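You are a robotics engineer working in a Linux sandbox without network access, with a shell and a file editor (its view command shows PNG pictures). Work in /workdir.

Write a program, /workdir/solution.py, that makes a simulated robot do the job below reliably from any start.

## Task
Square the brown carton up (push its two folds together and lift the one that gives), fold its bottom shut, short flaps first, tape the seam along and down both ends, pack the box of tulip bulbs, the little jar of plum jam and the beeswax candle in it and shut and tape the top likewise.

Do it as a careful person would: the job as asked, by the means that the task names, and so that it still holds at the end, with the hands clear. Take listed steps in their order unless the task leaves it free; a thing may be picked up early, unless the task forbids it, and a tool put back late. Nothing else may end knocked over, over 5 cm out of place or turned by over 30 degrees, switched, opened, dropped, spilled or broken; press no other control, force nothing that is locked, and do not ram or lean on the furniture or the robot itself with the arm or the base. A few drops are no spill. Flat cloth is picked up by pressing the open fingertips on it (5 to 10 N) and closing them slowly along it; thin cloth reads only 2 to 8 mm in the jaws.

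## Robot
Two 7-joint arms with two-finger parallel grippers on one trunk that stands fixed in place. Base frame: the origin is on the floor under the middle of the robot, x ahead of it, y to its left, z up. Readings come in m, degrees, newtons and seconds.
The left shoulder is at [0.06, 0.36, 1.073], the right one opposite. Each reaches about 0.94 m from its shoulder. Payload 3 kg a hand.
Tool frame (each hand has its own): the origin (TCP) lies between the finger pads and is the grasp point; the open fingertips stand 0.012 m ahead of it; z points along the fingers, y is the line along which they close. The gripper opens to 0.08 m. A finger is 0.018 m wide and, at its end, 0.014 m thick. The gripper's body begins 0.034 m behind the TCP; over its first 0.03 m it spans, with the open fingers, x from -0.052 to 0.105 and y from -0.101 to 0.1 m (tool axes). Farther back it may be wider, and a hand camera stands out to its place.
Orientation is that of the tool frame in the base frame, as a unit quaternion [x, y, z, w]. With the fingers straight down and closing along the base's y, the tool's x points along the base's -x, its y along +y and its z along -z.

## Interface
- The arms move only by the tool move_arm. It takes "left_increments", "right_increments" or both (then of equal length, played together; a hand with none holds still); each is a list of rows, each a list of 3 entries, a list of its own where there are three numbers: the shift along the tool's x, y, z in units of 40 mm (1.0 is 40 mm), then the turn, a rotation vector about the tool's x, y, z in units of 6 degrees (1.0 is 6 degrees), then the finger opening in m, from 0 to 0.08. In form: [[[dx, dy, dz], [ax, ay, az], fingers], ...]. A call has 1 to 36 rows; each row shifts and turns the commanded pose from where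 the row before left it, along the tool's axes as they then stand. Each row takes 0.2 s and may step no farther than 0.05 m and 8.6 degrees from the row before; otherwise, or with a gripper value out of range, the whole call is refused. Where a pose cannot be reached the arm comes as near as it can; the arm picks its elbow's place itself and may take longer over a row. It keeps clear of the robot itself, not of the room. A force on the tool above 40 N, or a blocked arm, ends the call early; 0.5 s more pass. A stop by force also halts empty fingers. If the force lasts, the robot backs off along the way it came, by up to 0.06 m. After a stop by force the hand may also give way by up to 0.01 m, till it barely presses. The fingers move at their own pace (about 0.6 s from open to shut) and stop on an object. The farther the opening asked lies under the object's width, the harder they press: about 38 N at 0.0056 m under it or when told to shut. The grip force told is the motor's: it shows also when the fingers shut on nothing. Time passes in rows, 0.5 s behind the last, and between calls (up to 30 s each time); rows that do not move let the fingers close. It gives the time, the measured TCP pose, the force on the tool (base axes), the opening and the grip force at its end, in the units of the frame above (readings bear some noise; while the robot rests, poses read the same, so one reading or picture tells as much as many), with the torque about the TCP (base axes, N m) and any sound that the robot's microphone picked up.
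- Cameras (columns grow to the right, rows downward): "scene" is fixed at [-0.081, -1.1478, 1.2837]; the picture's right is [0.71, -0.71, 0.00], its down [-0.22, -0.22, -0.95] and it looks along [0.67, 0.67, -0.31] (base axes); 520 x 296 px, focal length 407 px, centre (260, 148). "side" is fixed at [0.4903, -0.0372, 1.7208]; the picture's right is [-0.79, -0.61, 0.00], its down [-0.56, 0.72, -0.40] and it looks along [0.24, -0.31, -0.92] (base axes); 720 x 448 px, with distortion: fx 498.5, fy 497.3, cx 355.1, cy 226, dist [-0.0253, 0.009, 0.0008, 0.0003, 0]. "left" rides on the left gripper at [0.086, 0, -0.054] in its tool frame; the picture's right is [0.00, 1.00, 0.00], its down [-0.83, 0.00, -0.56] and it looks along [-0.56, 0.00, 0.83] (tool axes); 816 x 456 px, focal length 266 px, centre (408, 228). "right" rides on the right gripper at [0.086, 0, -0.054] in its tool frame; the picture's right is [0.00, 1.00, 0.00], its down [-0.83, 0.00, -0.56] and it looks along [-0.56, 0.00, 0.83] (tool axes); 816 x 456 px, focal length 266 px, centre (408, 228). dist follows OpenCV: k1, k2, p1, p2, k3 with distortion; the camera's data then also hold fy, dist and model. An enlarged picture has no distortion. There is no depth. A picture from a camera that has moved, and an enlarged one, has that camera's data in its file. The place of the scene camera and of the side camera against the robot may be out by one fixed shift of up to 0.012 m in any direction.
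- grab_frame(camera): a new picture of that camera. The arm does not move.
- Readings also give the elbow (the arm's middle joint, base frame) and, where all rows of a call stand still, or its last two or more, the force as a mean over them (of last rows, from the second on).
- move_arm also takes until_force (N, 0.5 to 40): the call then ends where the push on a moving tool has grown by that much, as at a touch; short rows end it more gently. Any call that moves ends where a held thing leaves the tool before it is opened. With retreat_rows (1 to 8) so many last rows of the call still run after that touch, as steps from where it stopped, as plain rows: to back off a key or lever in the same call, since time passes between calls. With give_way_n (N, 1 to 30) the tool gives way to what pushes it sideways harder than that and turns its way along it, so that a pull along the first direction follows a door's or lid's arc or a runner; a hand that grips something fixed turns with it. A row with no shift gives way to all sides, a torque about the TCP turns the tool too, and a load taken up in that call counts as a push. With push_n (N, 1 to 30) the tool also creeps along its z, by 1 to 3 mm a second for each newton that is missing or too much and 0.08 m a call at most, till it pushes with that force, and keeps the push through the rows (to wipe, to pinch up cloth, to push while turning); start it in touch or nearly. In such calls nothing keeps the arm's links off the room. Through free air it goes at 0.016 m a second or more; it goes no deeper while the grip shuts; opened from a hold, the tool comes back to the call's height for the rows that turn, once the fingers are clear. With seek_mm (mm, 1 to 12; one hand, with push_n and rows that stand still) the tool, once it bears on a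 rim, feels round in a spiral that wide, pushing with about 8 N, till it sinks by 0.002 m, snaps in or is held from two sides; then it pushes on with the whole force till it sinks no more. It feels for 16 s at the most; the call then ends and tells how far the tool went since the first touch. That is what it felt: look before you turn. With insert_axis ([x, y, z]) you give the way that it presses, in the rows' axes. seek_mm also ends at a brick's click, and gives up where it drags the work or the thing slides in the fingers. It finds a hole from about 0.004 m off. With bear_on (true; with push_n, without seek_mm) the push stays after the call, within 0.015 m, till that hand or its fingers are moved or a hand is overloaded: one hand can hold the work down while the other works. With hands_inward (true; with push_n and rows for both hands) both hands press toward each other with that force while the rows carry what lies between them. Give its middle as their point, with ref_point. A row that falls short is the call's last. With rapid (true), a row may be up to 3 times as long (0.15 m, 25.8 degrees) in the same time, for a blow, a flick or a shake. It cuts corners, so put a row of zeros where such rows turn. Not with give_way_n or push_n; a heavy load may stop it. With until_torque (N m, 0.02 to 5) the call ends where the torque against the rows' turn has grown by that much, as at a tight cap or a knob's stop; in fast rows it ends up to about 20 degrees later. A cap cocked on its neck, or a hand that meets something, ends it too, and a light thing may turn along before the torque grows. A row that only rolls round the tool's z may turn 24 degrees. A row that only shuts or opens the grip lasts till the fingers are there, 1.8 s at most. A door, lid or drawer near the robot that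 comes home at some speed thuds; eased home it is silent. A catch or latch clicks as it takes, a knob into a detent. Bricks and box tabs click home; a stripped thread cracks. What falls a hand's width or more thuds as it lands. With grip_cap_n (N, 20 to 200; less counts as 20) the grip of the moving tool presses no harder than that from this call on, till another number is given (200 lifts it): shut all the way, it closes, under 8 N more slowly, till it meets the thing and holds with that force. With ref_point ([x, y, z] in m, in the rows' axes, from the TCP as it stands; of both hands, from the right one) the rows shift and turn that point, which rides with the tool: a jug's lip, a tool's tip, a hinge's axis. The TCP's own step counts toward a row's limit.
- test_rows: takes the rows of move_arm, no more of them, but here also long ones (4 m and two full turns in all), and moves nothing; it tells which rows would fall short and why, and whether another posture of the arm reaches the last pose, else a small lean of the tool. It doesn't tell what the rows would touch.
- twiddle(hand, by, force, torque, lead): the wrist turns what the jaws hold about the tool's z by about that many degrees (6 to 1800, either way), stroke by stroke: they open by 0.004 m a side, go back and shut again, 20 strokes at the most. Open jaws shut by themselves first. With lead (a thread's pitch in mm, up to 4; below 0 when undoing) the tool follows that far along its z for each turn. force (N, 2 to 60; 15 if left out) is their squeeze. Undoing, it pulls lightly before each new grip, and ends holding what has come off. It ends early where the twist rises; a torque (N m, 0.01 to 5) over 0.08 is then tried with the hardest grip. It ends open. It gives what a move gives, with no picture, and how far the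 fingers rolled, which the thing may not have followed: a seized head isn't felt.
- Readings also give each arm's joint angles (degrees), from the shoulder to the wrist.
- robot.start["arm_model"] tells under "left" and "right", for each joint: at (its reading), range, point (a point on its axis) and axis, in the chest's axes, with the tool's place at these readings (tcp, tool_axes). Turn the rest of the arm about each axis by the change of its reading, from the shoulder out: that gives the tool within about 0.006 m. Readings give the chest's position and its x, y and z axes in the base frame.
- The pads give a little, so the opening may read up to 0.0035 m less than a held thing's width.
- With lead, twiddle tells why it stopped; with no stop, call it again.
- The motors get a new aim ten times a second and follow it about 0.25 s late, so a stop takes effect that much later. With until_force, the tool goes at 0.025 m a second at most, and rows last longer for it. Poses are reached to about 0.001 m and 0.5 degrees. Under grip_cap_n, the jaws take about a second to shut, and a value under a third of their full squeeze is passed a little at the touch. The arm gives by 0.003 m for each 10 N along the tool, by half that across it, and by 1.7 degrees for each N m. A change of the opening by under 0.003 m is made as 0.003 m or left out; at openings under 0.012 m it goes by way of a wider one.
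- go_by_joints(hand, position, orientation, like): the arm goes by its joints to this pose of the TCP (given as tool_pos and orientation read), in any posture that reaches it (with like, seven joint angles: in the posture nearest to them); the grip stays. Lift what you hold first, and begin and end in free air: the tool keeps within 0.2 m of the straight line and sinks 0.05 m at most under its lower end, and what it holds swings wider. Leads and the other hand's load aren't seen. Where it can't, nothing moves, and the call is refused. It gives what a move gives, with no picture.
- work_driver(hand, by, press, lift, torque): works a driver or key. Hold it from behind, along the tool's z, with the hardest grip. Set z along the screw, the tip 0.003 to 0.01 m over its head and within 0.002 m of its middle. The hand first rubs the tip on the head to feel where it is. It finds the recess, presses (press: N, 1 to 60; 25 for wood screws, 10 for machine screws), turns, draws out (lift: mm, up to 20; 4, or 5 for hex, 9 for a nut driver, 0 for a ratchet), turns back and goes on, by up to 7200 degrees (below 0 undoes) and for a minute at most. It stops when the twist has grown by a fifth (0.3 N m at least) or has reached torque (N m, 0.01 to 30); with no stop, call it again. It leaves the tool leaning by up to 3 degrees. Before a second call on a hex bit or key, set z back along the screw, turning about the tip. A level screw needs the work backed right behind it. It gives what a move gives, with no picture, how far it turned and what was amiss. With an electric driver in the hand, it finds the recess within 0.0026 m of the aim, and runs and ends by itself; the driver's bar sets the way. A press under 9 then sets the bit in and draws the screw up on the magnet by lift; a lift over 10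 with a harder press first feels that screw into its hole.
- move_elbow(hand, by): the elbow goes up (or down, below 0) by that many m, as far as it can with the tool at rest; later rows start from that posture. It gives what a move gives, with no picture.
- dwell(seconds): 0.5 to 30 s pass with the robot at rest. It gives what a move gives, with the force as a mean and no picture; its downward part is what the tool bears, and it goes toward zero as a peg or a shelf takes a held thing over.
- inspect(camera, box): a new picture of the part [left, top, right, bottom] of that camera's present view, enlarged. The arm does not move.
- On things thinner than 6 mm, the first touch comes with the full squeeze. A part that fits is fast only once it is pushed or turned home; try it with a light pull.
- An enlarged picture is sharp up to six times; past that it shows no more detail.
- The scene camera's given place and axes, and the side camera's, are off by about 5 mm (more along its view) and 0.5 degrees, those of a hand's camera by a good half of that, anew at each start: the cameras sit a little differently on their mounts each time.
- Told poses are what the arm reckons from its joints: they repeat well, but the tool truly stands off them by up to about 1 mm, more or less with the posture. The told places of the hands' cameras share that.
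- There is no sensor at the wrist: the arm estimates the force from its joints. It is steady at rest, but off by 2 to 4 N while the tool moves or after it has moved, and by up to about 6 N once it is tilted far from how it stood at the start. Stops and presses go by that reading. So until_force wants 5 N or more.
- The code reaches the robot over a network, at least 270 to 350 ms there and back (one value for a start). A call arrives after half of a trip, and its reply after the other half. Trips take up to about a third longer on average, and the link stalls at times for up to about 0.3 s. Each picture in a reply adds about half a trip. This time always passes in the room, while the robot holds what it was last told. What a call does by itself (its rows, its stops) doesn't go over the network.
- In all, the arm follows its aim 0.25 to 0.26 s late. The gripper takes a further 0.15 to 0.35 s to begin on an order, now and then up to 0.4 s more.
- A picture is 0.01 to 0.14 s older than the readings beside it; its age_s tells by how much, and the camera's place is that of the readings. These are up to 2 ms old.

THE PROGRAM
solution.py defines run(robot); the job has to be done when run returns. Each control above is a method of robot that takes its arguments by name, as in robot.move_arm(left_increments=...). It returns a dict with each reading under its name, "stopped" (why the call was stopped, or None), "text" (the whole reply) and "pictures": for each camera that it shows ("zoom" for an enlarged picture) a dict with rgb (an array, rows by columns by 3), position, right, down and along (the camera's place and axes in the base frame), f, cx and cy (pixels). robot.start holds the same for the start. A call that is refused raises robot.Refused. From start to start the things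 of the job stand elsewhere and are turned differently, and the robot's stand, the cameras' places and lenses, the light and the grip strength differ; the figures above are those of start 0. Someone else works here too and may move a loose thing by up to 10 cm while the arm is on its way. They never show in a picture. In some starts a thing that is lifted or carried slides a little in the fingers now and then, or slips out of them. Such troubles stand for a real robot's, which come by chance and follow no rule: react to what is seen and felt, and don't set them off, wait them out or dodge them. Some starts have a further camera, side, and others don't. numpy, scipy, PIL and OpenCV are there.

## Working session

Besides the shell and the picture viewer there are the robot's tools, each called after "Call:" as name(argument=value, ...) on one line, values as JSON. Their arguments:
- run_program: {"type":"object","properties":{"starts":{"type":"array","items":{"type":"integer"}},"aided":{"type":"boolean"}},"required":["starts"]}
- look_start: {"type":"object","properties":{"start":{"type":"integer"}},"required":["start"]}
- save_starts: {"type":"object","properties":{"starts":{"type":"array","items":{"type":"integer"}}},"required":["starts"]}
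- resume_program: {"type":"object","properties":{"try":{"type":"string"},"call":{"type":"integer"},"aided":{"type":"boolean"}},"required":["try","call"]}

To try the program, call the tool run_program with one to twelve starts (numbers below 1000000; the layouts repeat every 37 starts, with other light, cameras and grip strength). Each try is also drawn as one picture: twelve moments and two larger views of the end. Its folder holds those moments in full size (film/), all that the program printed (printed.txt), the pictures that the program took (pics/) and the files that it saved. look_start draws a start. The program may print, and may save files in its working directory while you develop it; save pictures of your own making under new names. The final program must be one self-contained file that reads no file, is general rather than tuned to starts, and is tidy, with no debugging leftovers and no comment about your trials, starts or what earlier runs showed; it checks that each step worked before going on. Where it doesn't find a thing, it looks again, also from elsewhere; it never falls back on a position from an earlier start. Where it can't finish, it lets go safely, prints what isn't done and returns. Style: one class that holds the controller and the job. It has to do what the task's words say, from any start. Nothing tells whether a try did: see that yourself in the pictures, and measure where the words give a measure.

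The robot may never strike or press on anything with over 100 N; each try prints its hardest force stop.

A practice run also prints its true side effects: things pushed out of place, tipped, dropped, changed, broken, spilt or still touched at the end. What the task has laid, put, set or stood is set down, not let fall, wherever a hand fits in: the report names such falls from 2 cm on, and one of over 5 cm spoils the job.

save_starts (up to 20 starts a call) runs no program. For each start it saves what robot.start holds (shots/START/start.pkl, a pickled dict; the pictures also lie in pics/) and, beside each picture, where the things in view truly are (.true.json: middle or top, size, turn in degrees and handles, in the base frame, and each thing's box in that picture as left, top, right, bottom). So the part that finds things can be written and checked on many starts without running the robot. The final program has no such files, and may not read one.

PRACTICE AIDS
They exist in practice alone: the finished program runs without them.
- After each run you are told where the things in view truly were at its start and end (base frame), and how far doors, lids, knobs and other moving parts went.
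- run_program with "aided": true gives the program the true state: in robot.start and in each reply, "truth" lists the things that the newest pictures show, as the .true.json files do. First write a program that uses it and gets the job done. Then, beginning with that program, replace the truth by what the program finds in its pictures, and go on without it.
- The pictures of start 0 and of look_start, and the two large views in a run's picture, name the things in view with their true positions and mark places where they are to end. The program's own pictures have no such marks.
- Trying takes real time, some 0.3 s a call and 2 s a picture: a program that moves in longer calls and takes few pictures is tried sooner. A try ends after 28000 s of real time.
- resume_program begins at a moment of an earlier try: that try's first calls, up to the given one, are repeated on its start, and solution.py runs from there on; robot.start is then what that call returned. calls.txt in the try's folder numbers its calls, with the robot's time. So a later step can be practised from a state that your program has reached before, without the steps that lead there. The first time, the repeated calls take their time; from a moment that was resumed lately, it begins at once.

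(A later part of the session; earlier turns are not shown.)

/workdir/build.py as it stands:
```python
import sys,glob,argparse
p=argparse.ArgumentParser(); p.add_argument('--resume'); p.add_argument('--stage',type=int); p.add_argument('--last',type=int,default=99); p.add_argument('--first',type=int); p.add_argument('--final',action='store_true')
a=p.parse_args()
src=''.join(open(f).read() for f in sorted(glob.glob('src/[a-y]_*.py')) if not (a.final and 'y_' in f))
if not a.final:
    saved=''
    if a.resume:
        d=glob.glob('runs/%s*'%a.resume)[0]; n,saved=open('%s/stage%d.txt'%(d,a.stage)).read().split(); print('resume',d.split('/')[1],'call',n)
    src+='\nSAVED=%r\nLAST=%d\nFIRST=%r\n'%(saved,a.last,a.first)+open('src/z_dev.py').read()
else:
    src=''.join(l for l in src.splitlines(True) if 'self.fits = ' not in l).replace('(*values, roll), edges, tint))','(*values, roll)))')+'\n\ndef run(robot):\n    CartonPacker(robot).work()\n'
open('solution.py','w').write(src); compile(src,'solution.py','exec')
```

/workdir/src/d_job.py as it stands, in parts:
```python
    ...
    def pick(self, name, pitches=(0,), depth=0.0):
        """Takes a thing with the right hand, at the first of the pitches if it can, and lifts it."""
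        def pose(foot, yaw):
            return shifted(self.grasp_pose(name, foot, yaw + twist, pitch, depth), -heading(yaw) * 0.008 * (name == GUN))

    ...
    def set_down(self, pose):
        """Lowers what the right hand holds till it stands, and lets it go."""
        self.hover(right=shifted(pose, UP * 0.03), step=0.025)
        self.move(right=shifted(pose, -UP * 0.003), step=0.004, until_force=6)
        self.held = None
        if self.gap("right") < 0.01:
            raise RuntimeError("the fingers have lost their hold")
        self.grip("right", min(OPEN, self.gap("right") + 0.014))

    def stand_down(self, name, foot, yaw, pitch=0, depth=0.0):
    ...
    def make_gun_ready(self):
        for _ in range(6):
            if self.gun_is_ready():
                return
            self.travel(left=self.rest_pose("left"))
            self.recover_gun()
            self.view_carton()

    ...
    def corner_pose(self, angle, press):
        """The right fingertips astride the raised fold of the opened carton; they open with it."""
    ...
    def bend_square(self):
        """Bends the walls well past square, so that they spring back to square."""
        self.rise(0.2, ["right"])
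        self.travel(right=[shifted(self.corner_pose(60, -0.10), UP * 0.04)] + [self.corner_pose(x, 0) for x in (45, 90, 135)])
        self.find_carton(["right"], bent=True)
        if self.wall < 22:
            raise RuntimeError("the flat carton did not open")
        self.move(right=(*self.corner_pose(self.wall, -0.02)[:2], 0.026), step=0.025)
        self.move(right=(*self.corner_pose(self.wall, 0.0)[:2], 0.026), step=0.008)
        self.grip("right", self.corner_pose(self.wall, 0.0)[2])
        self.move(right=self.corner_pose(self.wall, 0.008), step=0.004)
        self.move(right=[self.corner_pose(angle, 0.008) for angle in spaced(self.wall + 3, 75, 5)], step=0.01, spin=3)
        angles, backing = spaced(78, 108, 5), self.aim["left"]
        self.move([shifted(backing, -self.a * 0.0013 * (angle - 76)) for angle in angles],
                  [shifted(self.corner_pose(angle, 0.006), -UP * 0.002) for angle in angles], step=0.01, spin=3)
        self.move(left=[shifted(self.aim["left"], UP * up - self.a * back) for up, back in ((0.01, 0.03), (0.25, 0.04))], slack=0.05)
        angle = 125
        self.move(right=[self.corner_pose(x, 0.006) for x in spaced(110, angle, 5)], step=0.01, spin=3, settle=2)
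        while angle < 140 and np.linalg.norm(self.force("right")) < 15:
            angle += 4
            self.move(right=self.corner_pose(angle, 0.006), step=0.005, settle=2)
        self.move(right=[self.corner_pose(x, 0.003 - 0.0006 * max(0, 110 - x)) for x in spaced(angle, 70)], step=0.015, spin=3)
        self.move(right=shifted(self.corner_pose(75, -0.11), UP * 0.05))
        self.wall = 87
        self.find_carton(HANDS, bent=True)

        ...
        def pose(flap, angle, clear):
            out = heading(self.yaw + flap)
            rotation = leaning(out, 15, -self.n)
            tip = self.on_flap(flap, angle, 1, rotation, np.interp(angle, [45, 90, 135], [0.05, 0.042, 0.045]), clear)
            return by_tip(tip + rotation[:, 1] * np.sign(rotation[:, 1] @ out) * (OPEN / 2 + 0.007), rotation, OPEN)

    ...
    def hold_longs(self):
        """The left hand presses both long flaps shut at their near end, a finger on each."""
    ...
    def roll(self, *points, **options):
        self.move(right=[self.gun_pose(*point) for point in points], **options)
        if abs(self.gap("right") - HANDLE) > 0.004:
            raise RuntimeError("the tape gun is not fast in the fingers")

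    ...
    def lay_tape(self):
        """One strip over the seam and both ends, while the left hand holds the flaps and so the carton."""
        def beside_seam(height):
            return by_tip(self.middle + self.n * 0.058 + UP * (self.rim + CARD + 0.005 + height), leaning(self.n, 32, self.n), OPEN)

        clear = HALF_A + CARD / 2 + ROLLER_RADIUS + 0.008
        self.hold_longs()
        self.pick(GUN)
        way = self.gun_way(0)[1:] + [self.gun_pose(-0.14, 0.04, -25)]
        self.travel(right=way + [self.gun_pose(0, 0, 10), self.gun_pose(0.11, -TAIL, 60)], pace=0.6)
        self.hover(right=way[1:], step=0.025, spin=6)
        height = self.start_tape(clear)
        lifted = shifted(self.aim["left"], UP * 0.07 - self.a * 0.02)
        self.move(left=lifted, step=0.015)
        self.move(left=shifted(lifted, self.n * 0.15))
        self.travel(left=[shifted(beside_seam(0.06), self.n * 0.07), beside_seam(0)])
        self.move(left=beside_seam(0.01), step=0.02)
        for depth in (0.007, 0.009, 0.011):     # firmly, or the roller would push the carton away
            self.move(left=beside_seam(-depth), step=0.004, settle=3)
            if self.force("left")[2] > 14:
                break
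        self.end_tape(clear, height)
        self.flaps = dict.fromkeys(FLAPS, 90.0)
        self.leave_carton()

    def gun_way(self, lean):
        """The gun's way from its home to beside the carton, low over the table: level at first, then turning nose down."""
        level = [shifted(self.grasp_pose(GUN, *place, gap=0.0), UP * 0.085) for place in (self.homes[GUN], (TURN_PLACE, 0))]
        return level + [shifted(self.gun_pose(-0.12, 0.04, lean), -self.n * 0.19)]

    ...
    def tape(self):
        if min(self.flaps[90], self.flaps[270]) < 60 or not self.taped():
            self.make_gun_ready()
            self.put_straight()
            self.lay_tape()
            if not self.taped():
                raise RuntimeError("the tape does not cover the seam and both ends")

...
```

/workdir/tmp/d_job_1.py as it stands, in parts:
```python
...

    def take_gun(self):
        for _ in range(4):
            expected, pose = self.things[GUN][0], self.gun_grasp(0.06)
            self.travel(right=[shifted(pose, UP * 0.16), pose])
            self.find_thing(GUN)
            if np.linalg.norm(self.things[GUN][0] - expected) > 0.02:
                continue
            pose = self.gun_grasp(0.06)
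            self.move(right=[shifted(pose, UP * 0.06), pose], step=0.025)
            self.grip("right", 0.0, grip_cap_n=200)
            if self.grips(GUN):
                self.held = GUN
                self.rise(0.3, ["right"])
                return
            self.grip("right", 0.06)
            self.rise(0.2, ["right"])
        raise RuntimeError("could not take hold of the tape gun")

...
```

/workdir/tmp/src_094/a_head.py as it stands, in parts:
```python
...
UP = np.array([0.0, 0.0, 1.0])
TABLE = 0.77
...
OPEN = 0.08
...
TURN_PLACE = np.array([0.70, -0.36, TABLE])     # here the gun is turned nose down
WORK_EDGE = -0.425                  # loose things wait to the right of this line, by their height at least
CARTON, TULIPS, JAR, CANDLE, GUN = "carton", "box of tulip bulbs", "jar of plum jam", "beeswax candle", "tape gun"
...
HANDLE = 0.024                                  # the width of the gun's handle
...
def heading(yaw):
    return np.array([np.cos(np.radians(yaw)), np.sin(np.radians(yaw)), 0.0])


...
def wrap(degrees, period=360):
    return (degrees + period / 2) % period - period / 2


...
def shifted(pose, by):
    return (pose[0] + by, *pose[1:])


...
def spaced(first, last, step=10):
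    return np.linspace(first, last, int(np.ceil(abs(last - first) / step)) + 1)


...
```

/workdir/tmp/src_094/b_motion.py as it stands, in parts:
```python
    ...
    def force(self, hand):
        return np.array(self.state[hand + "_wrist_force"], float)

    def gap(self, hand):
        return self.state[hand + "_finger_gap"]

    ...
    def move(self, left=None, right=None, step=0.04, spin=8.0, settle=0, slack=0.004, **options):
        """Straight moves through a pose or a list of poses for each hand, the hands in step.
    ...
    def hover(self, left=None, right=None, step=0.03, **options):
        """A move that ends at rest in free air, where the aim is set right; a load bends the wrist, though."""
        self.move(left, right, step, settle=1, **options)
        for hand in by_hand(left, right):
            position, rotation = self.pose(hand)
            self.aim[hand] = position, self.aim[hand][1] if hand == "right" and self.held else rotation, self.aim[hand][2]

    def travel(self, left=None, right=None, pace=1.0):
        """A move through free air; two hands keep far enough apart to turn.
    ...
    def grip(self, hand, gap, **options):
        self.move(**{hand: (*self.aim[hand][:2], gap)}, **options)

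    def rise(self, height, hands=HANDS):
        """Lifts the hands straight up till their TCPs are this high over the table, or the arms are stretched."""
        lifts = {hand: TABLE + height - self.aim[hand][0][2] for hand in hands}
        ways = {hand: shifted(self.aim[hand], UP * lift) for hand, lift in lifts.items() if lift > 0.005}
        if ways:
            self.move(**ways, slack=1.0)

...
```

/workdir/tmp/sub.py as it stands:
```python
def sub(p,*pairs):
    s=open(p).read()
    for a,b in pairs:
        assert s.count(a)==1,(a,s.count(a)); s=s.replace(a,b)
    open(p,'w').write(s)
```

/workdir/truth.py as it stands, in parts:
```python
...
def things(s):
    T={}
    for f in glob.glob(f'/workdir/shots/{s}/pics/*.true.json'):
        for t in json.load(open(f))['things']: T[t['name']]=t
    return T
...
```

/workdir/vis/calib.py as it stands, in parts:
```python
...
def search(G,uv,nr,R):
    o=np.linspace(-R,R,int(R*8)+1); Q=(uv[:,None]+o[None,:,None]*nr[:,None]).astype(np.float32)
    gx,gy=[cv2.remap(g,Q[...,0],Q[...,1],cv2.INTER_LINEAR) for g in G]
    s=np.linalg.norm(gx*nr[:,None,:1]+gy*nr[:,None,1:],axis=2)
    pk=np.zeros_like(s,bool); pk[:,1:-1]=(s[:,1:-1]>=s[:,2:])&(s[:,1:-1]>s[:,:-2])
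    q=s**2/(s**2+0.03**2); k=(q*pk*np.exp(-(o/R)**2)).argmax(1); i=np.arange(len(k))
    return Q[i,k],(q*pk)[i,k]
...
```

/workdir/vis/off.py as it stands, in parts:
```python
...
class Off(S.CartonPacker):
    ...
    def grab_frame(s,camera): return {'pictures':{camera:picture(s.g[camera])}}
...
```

```bash
cd /workdir && sed -n '880,1000p' runs/100_start105/log.txt | grep -v '   err\| t-1 ' | sed 's/ t90 w8.*//;s/; the commanded pose[a-z ]*//;s/ cpu.*//' | cut -c1-210
```

```text
SEE tape gun (709 -354) 162.9 tip0 e0.54 t0.50 ERR(-2.6 1.5) -0.1 tilt0 z29
#497 t1438 travel>swing |L p(449 299 1100) F(-1 1 -1) g80.1 >> (618 -195 820) y165.0 t90 w? t[? ? 44 ?]
#498 t1442 travel>swing |L p(666 1 1036) F(-2 0 -1) g80.1 |R p(600 -250 1038) F(1 0 0) g80.1 >> (618 -195 820) y165.0
SEE carton True best0 q0.49 L3959 (633 -125) -14.7 w92 [90 45 86 45] ERR(0.0 0.5) 0.1 w-0.3 [2 2 -2 2]
#501 t1449 travel>swing |L p(567 -108 1018) F(-1 1 0) g80.1 |R p(529 -481 1100) F(0 2 1) g80.1 >> (618 -195 820) y165.0
SEE carton True best0 q0.49 L5259 (632 -126) -14.6 w92 [89 44 83 44] ERR(-1.1 -0.5) 0.2 w-0.5 [1 0 -5 0]
#504 t1453 lay_tape>hold_longs |L p(567 -108 952) F(-1 1 0) g80.1 >> (618 -195 820) y165.0
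#505 t1458 lay_tape>hold_longs |L p(568 -109 884) F(-2 1 11) g41.0 >> (618 -196 820) y165.0
#506 t1464 travel>swing |R p(751 -349 960) F(1 3 1) g60.0 >> (618 -196 820) y165.0
SEE tape gun (712 -357) 162.8 tip0 e0.53 t0.74 ERR(0.3 -1.2) -0.2 tilt0 z29
#508 t1471 pick>reach_for |R p(754 -352 850) F(2 3 1) g60.0 >> (618 -196 820) y165.0
SEE tape gun (715 -358) 163.2 tip0 e0.43 t0.75 ERR(2.9 -1.9) 0.2 tilt0 z29
#510 t1481 pick>reach_for |R p(754 -352 800) F(2 1 1) g60.0 >> (618 -196 820) y165.0
#511 t1482 pick>grip |R p(754 -352 801) F(2 0 1) g27.0 >> (618 -196 820) y165.0
#512 t1484 lay_tape>pick |R p(740 -348 801) F(2 1 2) g27.0 >> (618 -196 820) y165.0
#513 t1486 pick>grip |R p(740 -348 801) F(2 2 1) g21.9 >> (618 -196 820) y165.0
#514 t1488 lay_tape>pick |R p(740 -348 886) F(0 2 -4) g21.9 HELD(-28 16 11)h(61 -0 -16)t0 G42 T(0.02 0.22 0.12) >> (618 -196 820) y165.0
JUMP brown carton [0.618, -0.196, 0.82] 165.0 [0.65, -0.162, 0.82] -174.0 90
JUMP box of tulip bulbs [0.679, -0.13, 0.798] 106.0 [0.684, -0.079, 0.798] 126.0 0
JUMP little jar of plum jam [0.586, -0.079, 0.811] 49.0 [0.579, -0.064, 0.811] 70.0 0
JUMP beeswax candle [0.585, -0.142, 0.804] -126.0 [0.6, -0.124, 0.804] -106.0 0
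#515 t1496 travel>swing |R p(670 -378 885) F(1 1 -2) g21.9 HELD(-28 19 11)h(62 0 -15)t1 G42 T(0.12 0.29 0.01) >> (650 -162 820) y-174.0
#516 t1504 tape>lay_tape |R p(865 -185 1053) F(2 -1 -1) g21.9 HELD(-28 17 11)h(62 -0 -15)t89 G42 T(-0.15 0.24 -0.30) >> (650 -162 820) y-174.0
#523 t1508 start_tape>roll |R p(866 -188 1029) F(3 -0 -2) g21.9 HELD(-28 17 11)h(62 -1 -15)t89 G42 T(-0.00 0.22 -0.38) >> (650 -162 820) y-174.0
#524 t1510 start_tape>press_roller |R p(868 -189 953) F(11 -4 9) g26.4 HELD(-27 5 11)h(62 22 -17)t91 G42 T(0.32 0.32 0.40) >> (646 -161 820) y-173.0
#525 t1513 press_roller>roll |R p(868 -190 950) F(17 -7 16) g26.5 HELD(-27 5 12)h(62 24 -17)t91 G41 T(0.00 0.15 0.29) >> (646 -161 820) y-173.0
#526 t1515 press_roller>roll |R p(865 -190 951) F(22 -8 19) g25.3 HELD(-24 5 11)h(65 24 -17)t91 G42 T(-0.13 0.17 0.10) >> (646 -161 820) y-173.0
#527 t1517 press_roller>roll |R p(864 -190 952) F(24 -8 18) g25.3 HELD(-24 6 11)h(64 23 -18)t91 G42 T(-0.18 0.19 0.01) >> (645 -161 820) y-173.0
#528 t1519 press_roller>roll |R p(863 -190 952) F(25 -8 19) g25.3 HELD(-25 5 11)h(64 23 -18)t91 G42 T(-0.08 0.33 0.07) >> (644 -161 820) y-173.0
#529 t1521 press_roller>roll |R p(863 -190 952) F(25 -8 19) g25.3 HELD(-25 5 11)h(64 23 -18)t91 G42 T(-0.09 0.32 0.08) >> (644 -161 820) y-173.0
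#530 t1523 press_roller>roll |R p(861 -189 952) F(25 -8 18) g25.3 HELD(-24 5 11)h(65 23 -18)t91 G42 T(-0.08 0.34 -0.02) >> (643 -161 820) y-173.0
#531 t1525 press_roller>roll |R p(860 -189 952) F(25 -8 19) g25.3 HELD(-25 5 11)h(64 23 -18)t91 G42 T(-0.15 0.43 0.05) >> (642 -161 820) y-173.0
#532 t1527 press_roller>roll |R p(859 -188 952) F(25 -6 17) g25.3 HELD(-24 5 11)h(65 23 -18)t91 G42 T(-0.08 0.42 0.01) >> (641 -160 820) y-173.0
#533 t1530 press_roller>roll |R p(858 -188 952) F(25 -5 16) g25.3 HELD(-24 5 11)h(65 23 -18)t91 G42 T(-0.10 0.46 -0.01) >> (640 -160 820) y-173.0
#534 t1532 press_roller>roll |R p(857 -188 952) F(26 -6 17) g25.3 HELD(-24 6 11)h(64 23 -18)t91 G42 T(-0.10 0.40 0.00) >> (639 -159 820) y-173.0
#535 t1534 press_roller>roll |R p(857 -188 952) F(26 -6 17) g25.3 HELD(-24 6 11)h(64 23 -19)t91 G42 T(-0.08 0.38 0.00) >> (639 -159 820) y-173.0
FAILED (see printed) [55.3, 33.8, -12.7, 103.5, 2.2, 33.0, 29.0] [8.9, 65.1, -20.2, 53.6, 96.1, 86.9, 97.4]
#537 t1536 let_go>grip |R p(857 -188 951) F(26 -6 17) g25.3 HELD(-24 6 11)h(65 23 -17)t91 G41 T(-0.07 0.39 0.01) >> (638 -159 820) y-173.0
#538 t1539 let_go>let_go |R p(850 -180 1060) F(1 -2 -2) g25.2 HELD(-25 7 11)h(65 20 -17)t90 G42 T(-0.27 0.29 -0.31) >> (639 -160 820) y-173.0
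#539 t1542 let_go>leave_carton |L p(617 85 997) F(-3 1 -1) g38.4 HELD(-25 7 10)h(66 20 -17)t90 G42 T(-0.18 0.28 -0.30) >> (639 -157 820) y-173.0
#540 t1550 let_go>leave_carton |R p(703 -516 877) F(-1 3 -3) g25.2 HELD(-25 8 10)h(66 21 -18)t1 G42 T(0.28 0.14 0.09) >> (639 -157 820) y-173.0
#541 t1552 let_go>leave_carton |R p(751 -708 878) F(-1 1 -3) g25.2 HELD(-25 8 10)h(65 21 -18)t0 G42 T(0.11 0.06 0.06) >> (639 -157 820) y-173.0
#542 t1554 travel>swing |R p(751 -712 886) F(-2 1 -2) g25.2 HELD(-24 9 10)h(66 22 -18)t1 G42 T(0.10 -0.04 0.04) >> (639 -157 820) y-173.0
#543 t1556 stand_down>set_down |R p(751 -714 830) F(-0 -0 -3) g25.2 HELD(-25 8 10)h(65 21 -18)t1 G42 T(-0.11 0.10 0.08) >> (639 -157 820) y-173.0
#544 t1558 stand_down>set_down |R p(751 -714 802) F(0 2 0) g25.2 STOP row 9 (right hand): the force on the tool changed by as much as was asked; the  HELD(-25 9 10)h(65 22 -18)t0 G42 T(0.12 0.32 0.10) >> (639 -
#545 t1560 set_down>grip |R p(751 -713 802) F(-0 1 3) g39.1 >> (639 -157 820) y-173.0
#546 t1561 stand_down>rise |R p(751 -713 950) F(-1 1 1) g39.1 >> (639 -157 820) y-173.0
SEE tape gun (776 -704) -15.1 tip0 e0.51 t0.81 ERR(-0.7 -1.1) -0.1 tilt0 z29
#548 t1569 let_go>leave_carton
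#549 t1570 let_go>rise |L p(617 85 1070) F(-1 2 -1) g38.4 |R p(751 -712 1069) F(-0 2 1) g39.1 >> (639 -157 820) y-173.0
#550 t1574 travel>swing |L p(665 1 1039) F(-1 2 -0) g80.1 |R p(598 -250 1037) F(1 2 1) g80.1 >> (639 -157 820) y-173.0
SEE carton True best1 q0.46 L3981 (629 -86) 6.5 w91 [87 43 90 45] ERR(0.6 0.5) -0.3 w-0.7 [-1 -0 1 1]
#553 t1578 survey>rise |L p(666 1 1068) F(-1 2 -2) g80.1 |R p(599 -251 1070) F(0 2 2) g80.1 >> (639 -157 820) y-173.0
#554 t1582 travel>swing |L p(550 -31 1099) F(-1 1 -1) g80.1 |R p(550 -520 1100) F(1 1 2) g80.1 >> (639 -157 820) y-173.0
SEE tape gun (776 -701) 345.6 tip0 e0.51 t0.50 ERR(-1.4 2.1) 0.6 tilt0 z29
#557 t1601 travel>swing |L p(449 300 1100) F(-1 2 0) g80.1 >> (639 -157 820) y-173.0 t90 w? t[? ? 44 44]
#558 t1606 travel>swing |L p(613 51 974) F(-4 3 1) g50.0 |R p(644 -221 976) F(2 -1 2) g50.0 >> (639 -157 820) y-173.0
#559 t1608 put_straight>carry |L p(617 12 837) F(-4 3 1) g50.0 |R p(639 -184 836) F(3 -2 2) g50.0 >> (639 -157 820) y-173.0
#560 t1610 put_straight>carry |L p(619 1 836) F(-6 11 6) g50.0 |R p(639 -174 836) F(3 -9 3) g50.2 >> (640 -157 820) y-174.0
#561 t1612 put_straight>carry |L p(619 2 845) F(-3 10 -2) g50.0 |R p(639 -172 847) F(2 -8 -2) g50.2 >> (640 -156 831) y-174.0 t91 w88 t[88 88 43 44]
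JUMP box of tulip bulbs [0.674, -0.073, 0.808] 126.0 [0.68, -0.142, 0.809] 102.0 1
```

```bash
cd /workdir && grep -n "bend_square" runs/089_start19/log.txt | head -12 | cut -c1-250; grep -A1 "bend_square>find_carton" runs/089_start19/log.txt | head -3; python3 - <<'E'
import glob,re,collections
c=collections.Counter()
for f in glob.glob('runs/0[89]*/log.txt')+glob.glob('runs/1*/log.txt'):
    for l in open(f):
        if '>roll ' in l:
            m=re.search(r'\|R .*? g([\d.]+)',l)
            g=float(m.group(1))
            c[round(g*2)/2]+=1
            if g>23.6 and '100_start105' not in f: print(f,l[:120].strip())
print(sorted(c.items()))
E
```

```text
94:#50 t138 bend_square>rise |R p(675 -364 969) F(4 2 -1) g0.0 >> (677 -130 772) y-91.0 t0 w32 b[0 -0 0 0]
97:#52 t-1 bend_square>find_carton
99:#53 t146 square_up>bend_square |R p(675 -380 862) F(-1 2 -1) g26.0 >> (677 -130 772) y-91.0 t0 w32 b[0 -0 0 0]
100:#54 t148 square_up>bend_square |R p(675 -346 852) F(-1 0 1) g26.0 >> (677 -130 772) y-91.0 t0 w32 b[0 -0 0 0]
101:#55 t149 bend_square>grip |R p(675 -346 852) F(-1 0 1) g15.5 >> (677 -130 772) y-91.0 t0 w32 b[0 -0 0 0]
102:#56 t151 square_up>bend_square |R p(675 -341 851) F(0 -6 3) g15.5 >> (677 -125 772) y-91.0 t0 w32 b[0 -0 0 0]
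103:#57 t155 square_up>bend_square |R p(676 -276 905) F(-1 -3 1) g24.8 STOP row 16 (right hand): the force on the tool passed its limit at 40 N (the readin >> (678 -125 772) y-91.0 t0 w69 b[0 -0 0 0]
138:#73 t206 bend_square>rise |R p(672 -343 971) F(3 -1 -2) g0.0 >> (678 -108 772) y-91.0 t0 w38 b[0 -0 0 0]
141:#75 t-1 bend_square>find_carton
143:#76 t213 square_up>bend_square |R p(671 -350 876) F(0 0 -0) g26.0 >> (678 -108 772) y-91.0 t0 w38 b[0 -0 0 0]
144:#77 t215 square_up>bend_square |R p(671 -318 865) F(2 1 0) g26.0 >> (678 -108 772) y-91.0 t0 w38 b[0 -0 0 0]
145:#78 t216 bend_square>grip |R p(671 -318 864) F(1 1 -1) g15.2 >> (678 -108 772) y-91.0 t0 w38 b[0 -0 0 0]
#52 t-1 bend_square>find_carton
SEE carton True best0 q0.33 L2484 (676 -198) -90.8 w32 [] ERR(0.4 1.5) 0.3 w0.1 [] cpu0.3
--
runs/080_start5/log.txt #178 t432 press_roller>roll |R p(376 -55 995) F(-6 4 -4) g23.8 HELD(-30 14 8)h(62 7 -19)t90 G20 T(0.21 -0.57 0.73) >> (6
runs/080_start5/log.txt #179 t434 press_roller>roll |R p(378 -56 995) F(-6 4 -5) g24.1 TXT heard: rip HELD(-30 13 8)h(62 8 -18)t90 G20 T(0.22 -0
runs/080_start5/log.txt #180 t436 press_roller>roll |R p(379 -57 995) F(-5 4 -6) g24.5 HELD(-30 12 8)h(62 9 -18)t90 G20 T(0.13 -0.55 0.81) >> (6
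[(22.0, 1670), (22.5, 138), (23.0, 7), (23.5, 2), (24.0, 2), (24.5, 1), (25.5, 10), (26.5, 1)]
```

```bash
cd /workdir && cat > src/y_probe.py <<'E'


class CartonPacker(CartonPacker):
    def steps(self):
        return [("probe", self.probe)] * 3
    def probe(self):
        self.middle, self.yaw, self.wall = np.array([0.676, -0.184, TABLE]), -89.8, 34
        self.aim = {"left": (*self.pose("left"), 0.0), "right": self.corner_pose(34, 0.008)}
        self.aim["right"] = (self.aim["right"][0], self.aim["right"][1], self.aim["right"][2])
        A = spaced(self.wall + 3, 75, 5)
        for angle in A:
            try:
                self.move(right=[self.corner_pose(angle, 0.008)], step=0.01, spin=3)
            except RuntimeError as e:
                print(e)
            print(angle, self.corner_pose(angle, 0.008)[2], self.gap("right"), self.force("right"), self.force("left"), self.state["right_torque"])
            self.robot.grab_frame(camera="right")
            self.robot.inspect(camera="scene", box=[200, 100, 400, 230])
        raise SystemExit
E
python3 build.py --resume 100_start100 --stage 2
```

```text
resume 100_start100 call 32
```

Call:
resume_program(try="100_start100", call=75, aided=true)

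```text
start 100: the program ran to its end; ended at 232 s after 27 calls; force stops 0; side effects: pc carton right is still touched; pc carton back is still touched; pc carton left is still touched; picture: runs/101_start100/film.png
truly, at the start (base frame, m): brown carton middle [0.64, -0.315, 0.772], turned -2.0 degrees; box of tulip bulbs middle [0.632, -0.01, 0.791], turned 91.0 degrees; brown carton inside top [0.638, -0.357, 0.843], turned -2.0 degrees; little jar of plum jam middle [0.68, -0.536, 0.804], turned -79.0 degrees; beeswax candle middle [0.73, -0.073, 0.797], turned -80.0 degrees; brown carton left bottom flap middle [0.606, -0.394, 0.778], turned to 0.0 degrees (shut 90.0, open 0.0); brown carton front bottom flap middle [0.636, -0.399, 0.772], turned to 0.0 degrees (shut 90.0, open 0.0); brown carton left wall middle [0.609, -0.314, 0.778], turned to 2.0 degrees (shut 90.0, open 0.0); brown carton left top flap middle [0.613, -0.234, 0.778], turned to 0.0 degrees (shut 90.0, open 0.0); brown carton front top flap middle [0.643, -0.232, 0.772], turned to 0.0 degrees (shut 90.0, open 0.0)
truly, at the end (base frame, m): brown carton middle [0.677, -0.108, 0.772], turned -90.0 degrees; box of tulip bulbs middle [0.789, -0.531, 0.791], turned 45.0 degrees; brown carton inside top [0.635, -0.109, 0.843], turned -90.0 degrees; little jar of plum jam middle [0.68, -0.536, 0.804], turned -79.0 degrees; beeswax candle middle [0.579, -0.541, 0.797], turned 160.0 degrees; brown carton left wall middle [0.676, -0.027, 0.841], turned to 72.7 degrees (shut 90.0, open 0.0); brown carton right wall middle [0.678, -0.231, 0.84], turned to 72.7 degrees (shut 90.0, open 0.0); brown carton back wall middle [0.677, -0.15, 0.909], turned to 107.4 degrees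 (shut 90.0, open 0.0); brown carton left top flap middle [0.756, -0.027, 0.841], turned to 0.4 degrees (shut 90.0, open 0.0); brown carton left bottom flap middle [0.596, -0.028, 0.841], turned to 0.0 degrees (shut 90.0, open 0.0); brown carton right bottom flap middle [0.598, -0.231, 0.84], turned to -0.1 degrees (shut 90.0, open 0.0); brown carton right top flap middle [0.758, -0.23, 0.84], turned to -0.1 degrees (shut 90.0, open 0.0); brown carton back bottom flap middle [0.593, -0.15, 0.909], turned to 0.5 degrees (shut 90.0, open 0.0); brown carton back top flap middle [0.761, -0.149, 0.909], turned to 0.5 degrees (shut 90.0, open 0.0); brown carton front top flap middle [0.761, -0.108, 0.772], turned to 0.0 degrees (shut 90.0, open 0.0); brown carton front bottom flap middle [0.593, -0.109, 0.772], turned to 0.2 degrees (shut 90.0, open 0.0)
truly, parts that move: brown carton left bottom flap turns from 90 (shut) to 0 (open) degrees: 0 at the start, 0 to 0 on the way, 0 at the end; brown carton front bottom flap turns from 90 (shut) to 0 (open) degrees: 0 at the start, 0 to 0.2 on the way, 0.2 at the end; brown carton left wall turns from 90 (shut) to 0 (open) degrees: 2 at the start, 2 to 86.6 on the way, 72.7 at the end; brown carton left top flap turns from 90 (shut) to 0 (open) degrees: 0 at the start, 0 to 0.5 on the way, 0.4 at the end; brown carton front top flap turns from 90 (shut) to 0 (open) degrees: 0 at the start, 0 to 0 on the way, 0 at the end; brown carton back bottom flap turns from 90 (shut) to 0 (open) degrees: 0 at the start, 0 to 0.6 on the way, 0.5 at the end; brown carton right bottom flap turns from 90 (shut) to 0 (open) degrees: -0 at the start, -0.1 to -0 on the way, -0.1 at the end; brown carton back wall turns from 90 (shut) to 0 (open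) degrees: 178 at the start, 93.4 to 178 on the way, 107.4 at the end
37.0 0.014924999999999999 0.0141 [-0.2 -5.2  3.3] [-0.5  2.   2.9] [0.23, -0.04, -0.29]
41.75 0.01623125 0.0173 [-0.6 -5.9  2. ] [0.1 2.  3.2] [0.4, -0.17, -0.21]
46.5 0.017537499999999998 0.021 [-0.9 -4.3  2.9] [-1.7  1.5  3.8] [0.14, 0.01, -0.07]
51.25 0.01884375 0.0221 [-0.5 -7.6  3.9] [-2.2  3.6  4.4] [0.2, -0.12, -0.1]
56.0 0.02015 0.0238 [-0.4 -5.   0.9] [-2.4  4.9  4.9] [0.32, -0.16, -0.08]
60.75 0.02145625 0.0251 [ 0.5 -6.3  2.8] [-2.7  5.3  5.2] [0.29, -0.1, -0.18]
65.5 0.022762499999999998 0.0264 [-0.2 -6.2  4.6] [-2.1  4.9  4.7] [0.38, -0.12, -0.19]
70.25 0.024 0.0274 [-0.4 -5.4  7.2] [-1.7  5.   3.9] [0.23, -0.1, -0.15]
75.0 0.024 0.027 [-0.6 -7.1  9.8] [-0.7  6.1  3.4] [0.37, 0.08, -0.13]
```

```bash
cd /workdir && cat > src/y_probe.py <<'E'


class CartonPacker(CartonPacker):
    def steps(self):
        return [("probe", self.probe)] * 3
    def probe(self):
        self.middle, self.yaw, self.wall = np.array([0.676, -0.184, TABLE]), -89.8, 34
        self.aim = {"left": (*self.pose("left"), 0.0), "right": self.corner_pose(34, 0.008)}
        A = spaced(self.wall + 3, 75, 5)
        try:
            self.move(right=[self.corner_pose(angle, 0.008) for angle in A], step=0.01, spin=3)
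        except RuntimeError as e:
            print(e)
        print(self.state["text"])
        raise SystemExit
E
python3 build.py --resume 100_start100 --stage 2
```

```text
resume 100_start100 call 32
```

Call:
resume_program(try="100_start100", call=75, aided=false)

```text
start 100: the program ran to its end; ended at 211 s after 1 calls; force stops 1, the hardest at 40 N; side effects: pc carton right is still touched; pc carton left is still touched; picture: runs/102_start100/film.png
truly, at the start (base frame, m): brown carton middle [0.64, -0.315, 0.772], turned -2.0 degrees; box of tulip bulbs middle [0.632, -0.01, 0.791], turned 91.0 degrees; brown carton inside top [0.638, -0.357, 0.843], turned -2.0 degrees; little jar of plum jam middle [0.68, -0.536, 0.804], turned -79.0 degrees; beeswax candle middle [0.73, -0.073, 0.797], turned -80.0 degrees; brown carton left bottom flap middle [0.606, -0.394, 0.778], turned to 0.0 degrees (shut 90.0, open 0.0); brown carton front bottom flap middle [0.636, -0.399, 0.772], turned to 0.0 degrees (shut 90.0, open 0.0); brown carton left wall middle [0.609, -0.314, 0.778], turned to 2.0 degrees (shut 90.0, open 0.0); brown carton left top flap middle [0.613, -0.234, 0.778], turned to 0.0 degrees (shut 90.0, open 0.0); brown carton front top flap middle [0.643, -0.232, 0.772], turned to 0.0 degrees (shut 90.0, open 0.0)
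truly, at the end (base frame, m): brown carton middle [0.676, -0.109, 0.772], turned -90.0 degrees; box of tulip bulbs middle [0.789, -0.531, 0.791], turned 45.0 degrees; brown carton inside top [0.634, -0.109, 0.844], turned -90.0 degrees; little jar of plum jam middle [0.68, -0.536, 0.804], turned -79.0 degrees; beeswax candle middle [0.579, -0.541, 0.797], turned 160.0 degrees; brown carton left wall middle [0.676, -0.03, 0.84], turned to 70.8 degrees (shut 90.0, open 0.0); brown carton right wall middle [0.677, -0.233, 0.84], turned to 70.8 degrees (shut 90.0, open 0.0); brown carton back wall middle [0.677, -0.154, 0.908], turned to 109.2 degrees (shut 90.0, open 0.0); brown carton left top flap middle [0.756, -0.03, 0.84], turned to 0.4 degrees (shut 90.0, open 0.0); brown carton left bottom flap middle [0.596, -0.03, 0.84], turned to 0.0 degrees (shut 90.0, open 0.0); brown carton right bottom flap middle [0.597, -0.234, 0.839], turned to -0.1 degrees (shut 90.0, open 0.0); brown carton right top flap middle [0.757, -0.233, 0.839], turned to -0.1 degrees (shut 90.0, open 0.0); brown carton back bottom flap middle [0.593, -0.155, 0.908], turned to 0.5 degrees (shut 90.0, open 0.0); brown carton back top flap middle [0.76, -0.154, 0.908], turned to 0.5 degrees (shut 90.0, open 0.0); brown carton front top flap middle [0.76, -0.108, 0.772], turned to 0.0 degrees (shut 90.0, open 0.0); brown carton front bottom flap middle [0.593, -0.109, 0.772], turned to 0.2 degrees (shut 90.0, open 0.0)
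truly, parts that move: brown carton left bottom flap turns from 90 (shut) to 0 (open) degrees: 0 at the start, 0 to 0 on the way, 0 at the end; brown carton front bottom flap turns from 90 (shut) to 0 (open) degrees: 0 at the start, 0 to 0.2 on the way, 0.2 at the end; brown carton left wall turns from 90 (shut) to 0 (open) degrees: 2 at the start, 2 to 72.5 on the way, 70.8 at the end; brown carton left top flap turns from 90 (shut) to 0 (open) degrees: 0 at the start, 0 to 0.4 on the way, 0.4 at the end; brown carton front top flap turns from 90 (shut) to 0 (open) degrees: 0 at the start, 0 to 0 on the way, 0 at the end; brown carton right wall turns from 90 (shut) to 0 (open) degrees: 32.4 at the start, 32.4 to 72.5 on the way, 70.8 at the end; brown carton back wall turns from 90 (shut) to 0 (open) degrees: 147.6 at the start, 107.5 to 147.6 on the way, 109.2 at the end; brown carton right bottom flap turns from 90 (shut) to 0 (open) degrees: -0.1 at the start, -0.1 to -0.1 on the way, -0.1 at the end
stopped in row 17 (right hand): the force on the tool passed its limit at 40 N (the readings are from after the stop); the commanded pose is now the measured one
t: 211.0
left_tool_pos: [0.6773, 0.0072, 0.7866]
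left_orientation: [0.681, 0.686, -0.18, 0.184]
left_wrist_force: [-1.6, 0.5, 1.8]
left_torque: [0.01, -0.26, 0.07]
left_finger_gap: 0.0
left_gripper_force: 31.3
left_joint angles: [-3.0, 54.6, 33.5, 96.6, 4.2, 24.6, -77.5]
left_elbow: [0.3589, 0.3301, 1.2001]
right_tool_pos: [0.6772, -0.2559, 0.9128]
right_orientation: [-0.001, 0.907, 0.42, 0.001]
right_wrist_force: [0.8, -0.4, 2.5]
right_torque: [0.18, -0.02, 0.04]
right_finger_gap: 0.0162
right_gripper_force: 0.6
right_joint angles: [-1.8, 28.8, -0.1, 107.5, 58.8, 63.2, -39.7]
right_elbow: [0.2851, -0.3669, 1.3101]
right joints allow a turn about the tool's z of: [160.0, -170.0]
chest position: [-0.0002, 0.0002, 1.073]
chest axes: [[1.0, 0.0, 0.0003], [0.0, 1.0, -0.0001], [-0.0003, 0.0001, 1.0]]
stops so far: 1, the hardest at 40 N
stopped in row 17 (right hand): the force on the tool passed its limit at 40 N (the readings are from after the stop); the commanded pose is now the measured one
```

```bash
cd /workdir && cat > tmp/p.py <<'E'
exec(open('tmp/sub.py').read())
sub('src/d_job.py',("""        self.move(right=[self.corner_pose(angle, 0.008) for angle in spaced(self.wall + 3, 75, 5)], step=0.01, spin=3)
""","""        stages = spaced(self.wall, 75, 15)
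        for first, last in zip(stages, stages[1:]):     # the fingers follow only a few large changes, not many small ones
            gap = self.corner_pose(last, 0.0)[2]
            self.move(right=[(*self.corner_pose(angle, 0.008)[:2], gap) for angle in spaced(first, last, 5)[1:]], step=0.01, spin=3)
"""),
("""        if abs(self.gap("right") - HANDLE) > 0.004:
""","""        if not -0.004 < self.gap("right") - HANDLE < 0.001:
"""),
("""        self.hover(right=shifted(pose, UP * 0.03), step=0.025)
        self.move(right=shifted(pose, -UP * 0.003), step=0.004, until_force=6)
        self.held = None
        if self.gap("right") < 0.01:
            raise RuntimeError("the fingers have lost their hold")
        self.grip("right", min(OPEN, self.gap("right") + 0.014))
""","""        self.check_hold()
        self.hover(right=shifted(pose, UP * 0.03), step=0.025)
        self.move(right=shifted(pose, -UP * 0.003), step=0.004, until_force=6)
        self.check_hold()
        self.held = None
        self.grip("right", min(OPEN, self.gap("right") + 0.014))

    def check_hold(self):
        if self.gap("right") < 0.01:
            raise RuntimeError("the fingers have lost their hold")
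"""),
("""        self.hold_longs()
        self.pick(GUN)
""","""        self.hold_longs()
        self.take_gun()
"""),
("""            self.make_gun_ready()
            self.pick(GUN)
""","""            self.make_gun_ready()
            self.take_gun()
"""),
("""    def gun_way(self, lean):
""","""    def take_gun(self):
        \"\"\"Picks the gun up. One that lies askew or beside the carton is lifted clear of it and turned right over its home.\"\"\"
        self.pick(GUN)
        foot, yaw = self.things[GUN]
        if abs(wrap(yaw - self.homes[GUN][1])) > 30 or foot[1] > TURN_PLACE[1] + 0.04:
            self.rise(self.rim + 0.1, ["right"])
            self.move(right=shifted(self.aim["right"], heading(-90) * max(0.0, foot[1] - WORK_EDGE + 0.08)), step=0.025, slack=0.1)
            self.travel(right=self.gun_way(0)[:2], pace=0.6)

    def gun_way(self, lean):
"""))
E
python3 tmp/p.py; cat > src/y_probe.py <<'E'


class CartonPacker(CartonPacker):
    def steps(self):
        return [("probe", self.probe)] * 3
    def probe(self):
        self.middle, self.yaw, self.wall = np.array([0.676, -0.184, TABLE]), -89.8, 34
        self.aim = {"left": (*self.pose("left"), 0.0), "right": self.corner_pose(34, 0.008)}
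        stages = spaced(self.wall, 75, 15)
        for first, last in zip(stages, stages[1:]):     # the fingers follow only a few large changes, not many small ones
            gap = self.corner_pose(last, 0.0)[2]
            self.move(right=[(*self.corner_pose(angle, 0.008)[:2], gap) for angle in spaced(first, last, 5)[1:]], step=0.01, spin=3)
            print(last, gap, self.gap("right"), self.force("right"))
        raise SystemExit
E
python3 build.py --resume 100_start100 --stage 2
```

```text
resume 100_start100 call 32
```

Call:
resume_program(try="100_start100", call=75, aided=false)

```text
start 100: the program ran to its end; ended at 214 s after 3 calls; force stops 0; side effects: pc carton right is still touched; pc carton back is still touched; pc carton left is still touched; picture: runs/103_start100/film.png
truly, at the start (base frame, m): brown carton middle [0.64, -0.315, 0.772], turned -2.0 degrees; box of tulip bulbs middle [0.632, -0.01, 0.791], turned 91.0 degrees; brown carton inside top [0.638, -0.357, 0.843], turned -2.0 degrees; little jar of plum jam middle [0.68, -0.536, 0.804], turned -79.0 degrees; beeswax candle middle [0.73, -0.073, 0.797], turned -80.0 degrees; brown carton left bottom flap middle [0.606, -0.394, 0.778], turned to 0.0 degrees (shut 90.0, open 0.0); brown carton front bottom flap middle [0.636, -0.399, 0.772], turned to 0.0 degrees (shut 90.0, open 0.0); brown carton left wall middle [0.609, -0.314, 0.778], turned to 2.0 degrees (shut 90.0, open 0.0); brown carton left top flap middle [0.613, -0.234, 0.778], turned to 0.0 degrees (shut 90.0, open 0.0); brown carton front top flap middle [0.643, -0.232, 0.772], turned to 0.0 degrees (shut 90.0, open 0.0)
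truly, at the end (base frame, m): brown carton middle [0.677, -0.109, 0.772], turned -89.0 degrees; box of tulip bulbs middle [0.789, -0.531, 0.791], turned 45.0 degrees; brown carton inside top [0.635, -0.109, 0.843], turned -89.0 degrees; little jar of plum jam middle [0.68, -0.536, 0.804], turned -79.0 degrees; beeswax candle middle [0.579, -0.541, 0.797], turned 160.0 degrees; brown carton left wall middle [0.676, -0.027, 0.841], turned to 73.5 degrees (shut 90.0, open 0.0); brown carton right wall middle [0.678, -0.231, 0.84], turned to 73.5 degrees (shut 90.0, open 0.0); brown carton back wall middle [0.677, -0.148, 0.91], turned to 106.5 degrees (shut 90.0, open 0.0); brown carton left top flap middle [0.756, -0.026, 0.841], turned to 0.4 degrees (shut 90.0, open 0.0); brown carton left bottom flap middle [0.596, -0.028, 0.841], turned to 0.0 degrees (shut 90.0, open 0.0); brown carton right bottom flap middle [0.598, -0.231, 0.84], turned to -0.1 degrees (shut 90.0, open 0.0); brown carton right top flap middle [0.758, -0.23, 0.84], turned to -0.1 degrees (shut 90.0, open 0.0); brown carton back bottom flap middle [0.593, -0.149, 0.909], turned to 0.5 degrees (shut 90.0, open 0.0); brown carton back top flap middle [0.761, -0.148, 0.909], turned to 0.5 degrees (shut 90.0, open 0.0); brown carton front top flap middle [0.761, -0.108, 0.772], turned to 0.0 degrees (shut 90.0, open 0.0); brown carton front bottom flap middle [0.593, -0.11, 0.772], turned to 0.2 degrees (shut 90.0, open 0.0)
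truly, parts that move: brown carton left bottom flap turns from 90 (shut) to 0 (open) degrees: 0 at the start, 0 to 0 on the way, 0 at the end; brown carton front bottom flap turns from 90 (shut) to 0 (open) degrees: 0 at the start, 0 to 0.2 on the way, 0.2 at the end; brown carton left wall turns from 90 (shut) to 0 (open) degrees: 2 at the start, 2 to 73.5 on the way, 73.5 at the end; brown carton left top flap turns from 90 (shut) to 0 (open) degrees: 0 at the start, 0 to 0.4 on the way, 0.4 at the end; brown carton front top flap turns from 90 (shut) to 0 (open) degrees: 0 at the start, 0 to 0 on the way, 0 at the end; brown carton right wall turns from 90 (shut) to 0 (open) degrees: 32.4 at the start, 32.4 to 73.5 on the way, 73.5 at the end; brown carton back wall turns from 90 (shut) to 0 (open) degrees: 147.6 at the start, 106.5 to 147.6 on the way, 106.5 at the end; brown carton right bottom flap turns from 90 (shut) to 0 (open) degrees: -0.1 at the start, -0.1 to -0.1 on the way, -0.1 at the end
47.666666666666664 0.01785833333333333 0.0195 [-2.8 -4.3  3.5]
61.33333333333333 0.021616666666666666 0.0243 [-0.1 -6.4  5.7]
75.0 0.024 0.0258 [-1.2 -4.5 10.5]
```

```bash
cd /workdir && rm src/y_probe.py && cat > refresh.py <<'E'
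"""refresh.py RUN STAGE CALL NEWSTAGE: stage file from a dev run, to be resumed at another call with a fresh look"""
import sys,pickle,base64
run,stage,call,new=sys.argv[1],*map(int,sys.argv[2:5])
k=pickle.loads(base64.b64decode(open('runs/%s/stage%d.txt'%(run,stage)).read().split()[1])); k.update(fresh=True,calls=call)
if len(sys.argv)>5:
    import numpy as np; exec(sys.argv[5],dict(k=k,np=np,P=lambda x,y:np.array([x,y,0.77])))
open('runs/%s/stage%d.txt'%(run,new),'w').write('%d %s'%(call,base64.b64encode(pickle.dumps(k)).decode()))
E
python3 refresh.py 100_start105 16 497 66 && python3 build.py --resume 100_start105 --stage 66
```

```text
resume 100_start105 call 497
```

Call:
resume_program(try="100_start105", call=497, aided=true)

```text
start 105: the program ran to its end; ended at 1783 s after 124 calls; force stops 0; side effects: none; picture: runs/104_start105/film.png
truly, at the start (base frame, m): box of tulip bulbs middle [0.617, 0.006, 0.791], turned 38.0 degrees; brown carton inside top [0.687, -0.212, 0.843], turned -126.0 degrees; little jar of plum jam middle [0.719, -0.53, 0.804], turned -93.0 degrees; beeswax candle middle [0.716, -0.043, 0.797], turned -112.0 degrees; brown carton right bottom flap middle [0.556, -0.327, 0.774], turned to -0.0 degrees (shut 90.0, open 0.0); brown carton left bottom flap middle [0.674, -0.165, 0.778], turned to 0.0 degrees (shut 90.0, open 0.0); brown carton back bottom flap middle [0.571, -0.3, 0.781], turned to 0.0 degrees (shut 90.0, open 0.0); brown carton front bottom flap middle [0.653, -0.187, 0.772], turned to 0.0 degrees (shut 90.0, open 0.0); brown carton right wall middle [0.62, -0.374, 0.774], turned to 2.0 degrees (shut 90.0, open 0.0); brown carton back wall middle [0.638, -0.35, 0.781], turned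 to 178.0 degrees (shut 90.0, open 0.0); brown carton left wall middle [0.738, -0.212, 0.778], turned to 2.0 degrees (shut 90.0, open 0.0)
truly, at the end (base frame, m): brown carton middle [0.617, -0.204, 0.82], turned 162.0 degrees; box of tulip bulbs middle [0.682, -0.142, 0.798], turned 102.0 degrees; brown carton inside top [0.639, -0.136, 0.778], turned 162.0 degrees; little jar of plum jam middle [0.592, -0.086, 0.811], turned 46.0 degrees; beeswax candle middle [0.587, -0.149, 0.804], turned -130.0 degrees; brown carton front top flap middle [0.628, -0.17, 0.868], turned to 90.2 degrees (shut 90.0, open 0.0); brown carton left top flap middle [0.699, -0.156, 0.864], turned to 89.9 degrees (shut 90.0, open 0.0); brown carton right top flap middle [0.574, -0.113, 0.864], turned to 89.9 degrees (shut 90.0, open 0.0)
truly, parts that move: brown carton right bottom flap turns from 90 (shut) to 0 (open) degrees: -0 at the start, -0 to 129.3 on the way, 89.7 at the end; brown carton left bottom flap turns from 90 (shut) to 0 (open) degrees: 0 at the start, 0 to 131.4 on the way, 89.7 at the end; brown carton back bottom flap turns from 90 (shut) to 0 (open) degrees: 0 at the start, -3.7 to 90.3 on the way, 90 at the end; brown carton front bottom flap turns from 90 (shut) to 0 (open) degrees: 0 at the start, -0.2 to 90.4 on the way, 90 at the end; brown carton right wall turns from 90 (shut) to 0 (open) degrees: 2 at the start, 2 to 135 on the way, 87.5 at the end; brown carton back wall turns from 90 (shut) to 0 (open) degrees: 178 at the start, 45 to 178 on the way, 92.5 at the end; brown carton left wall turns from 90 (shut) to 0 (open) degrees: 2 at the start, 2 to 135 on the way, 87.5 at the end; brown carton right top flap turns from 90 (shut) to 0 (open) degrees: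 -0 at the start, -110 to 99.5 on the way, 89.9 at the end
Trying to tape the top: stopped in row 8 (right hand): the held thing left the tool; the commanded pose is now the measured one
```

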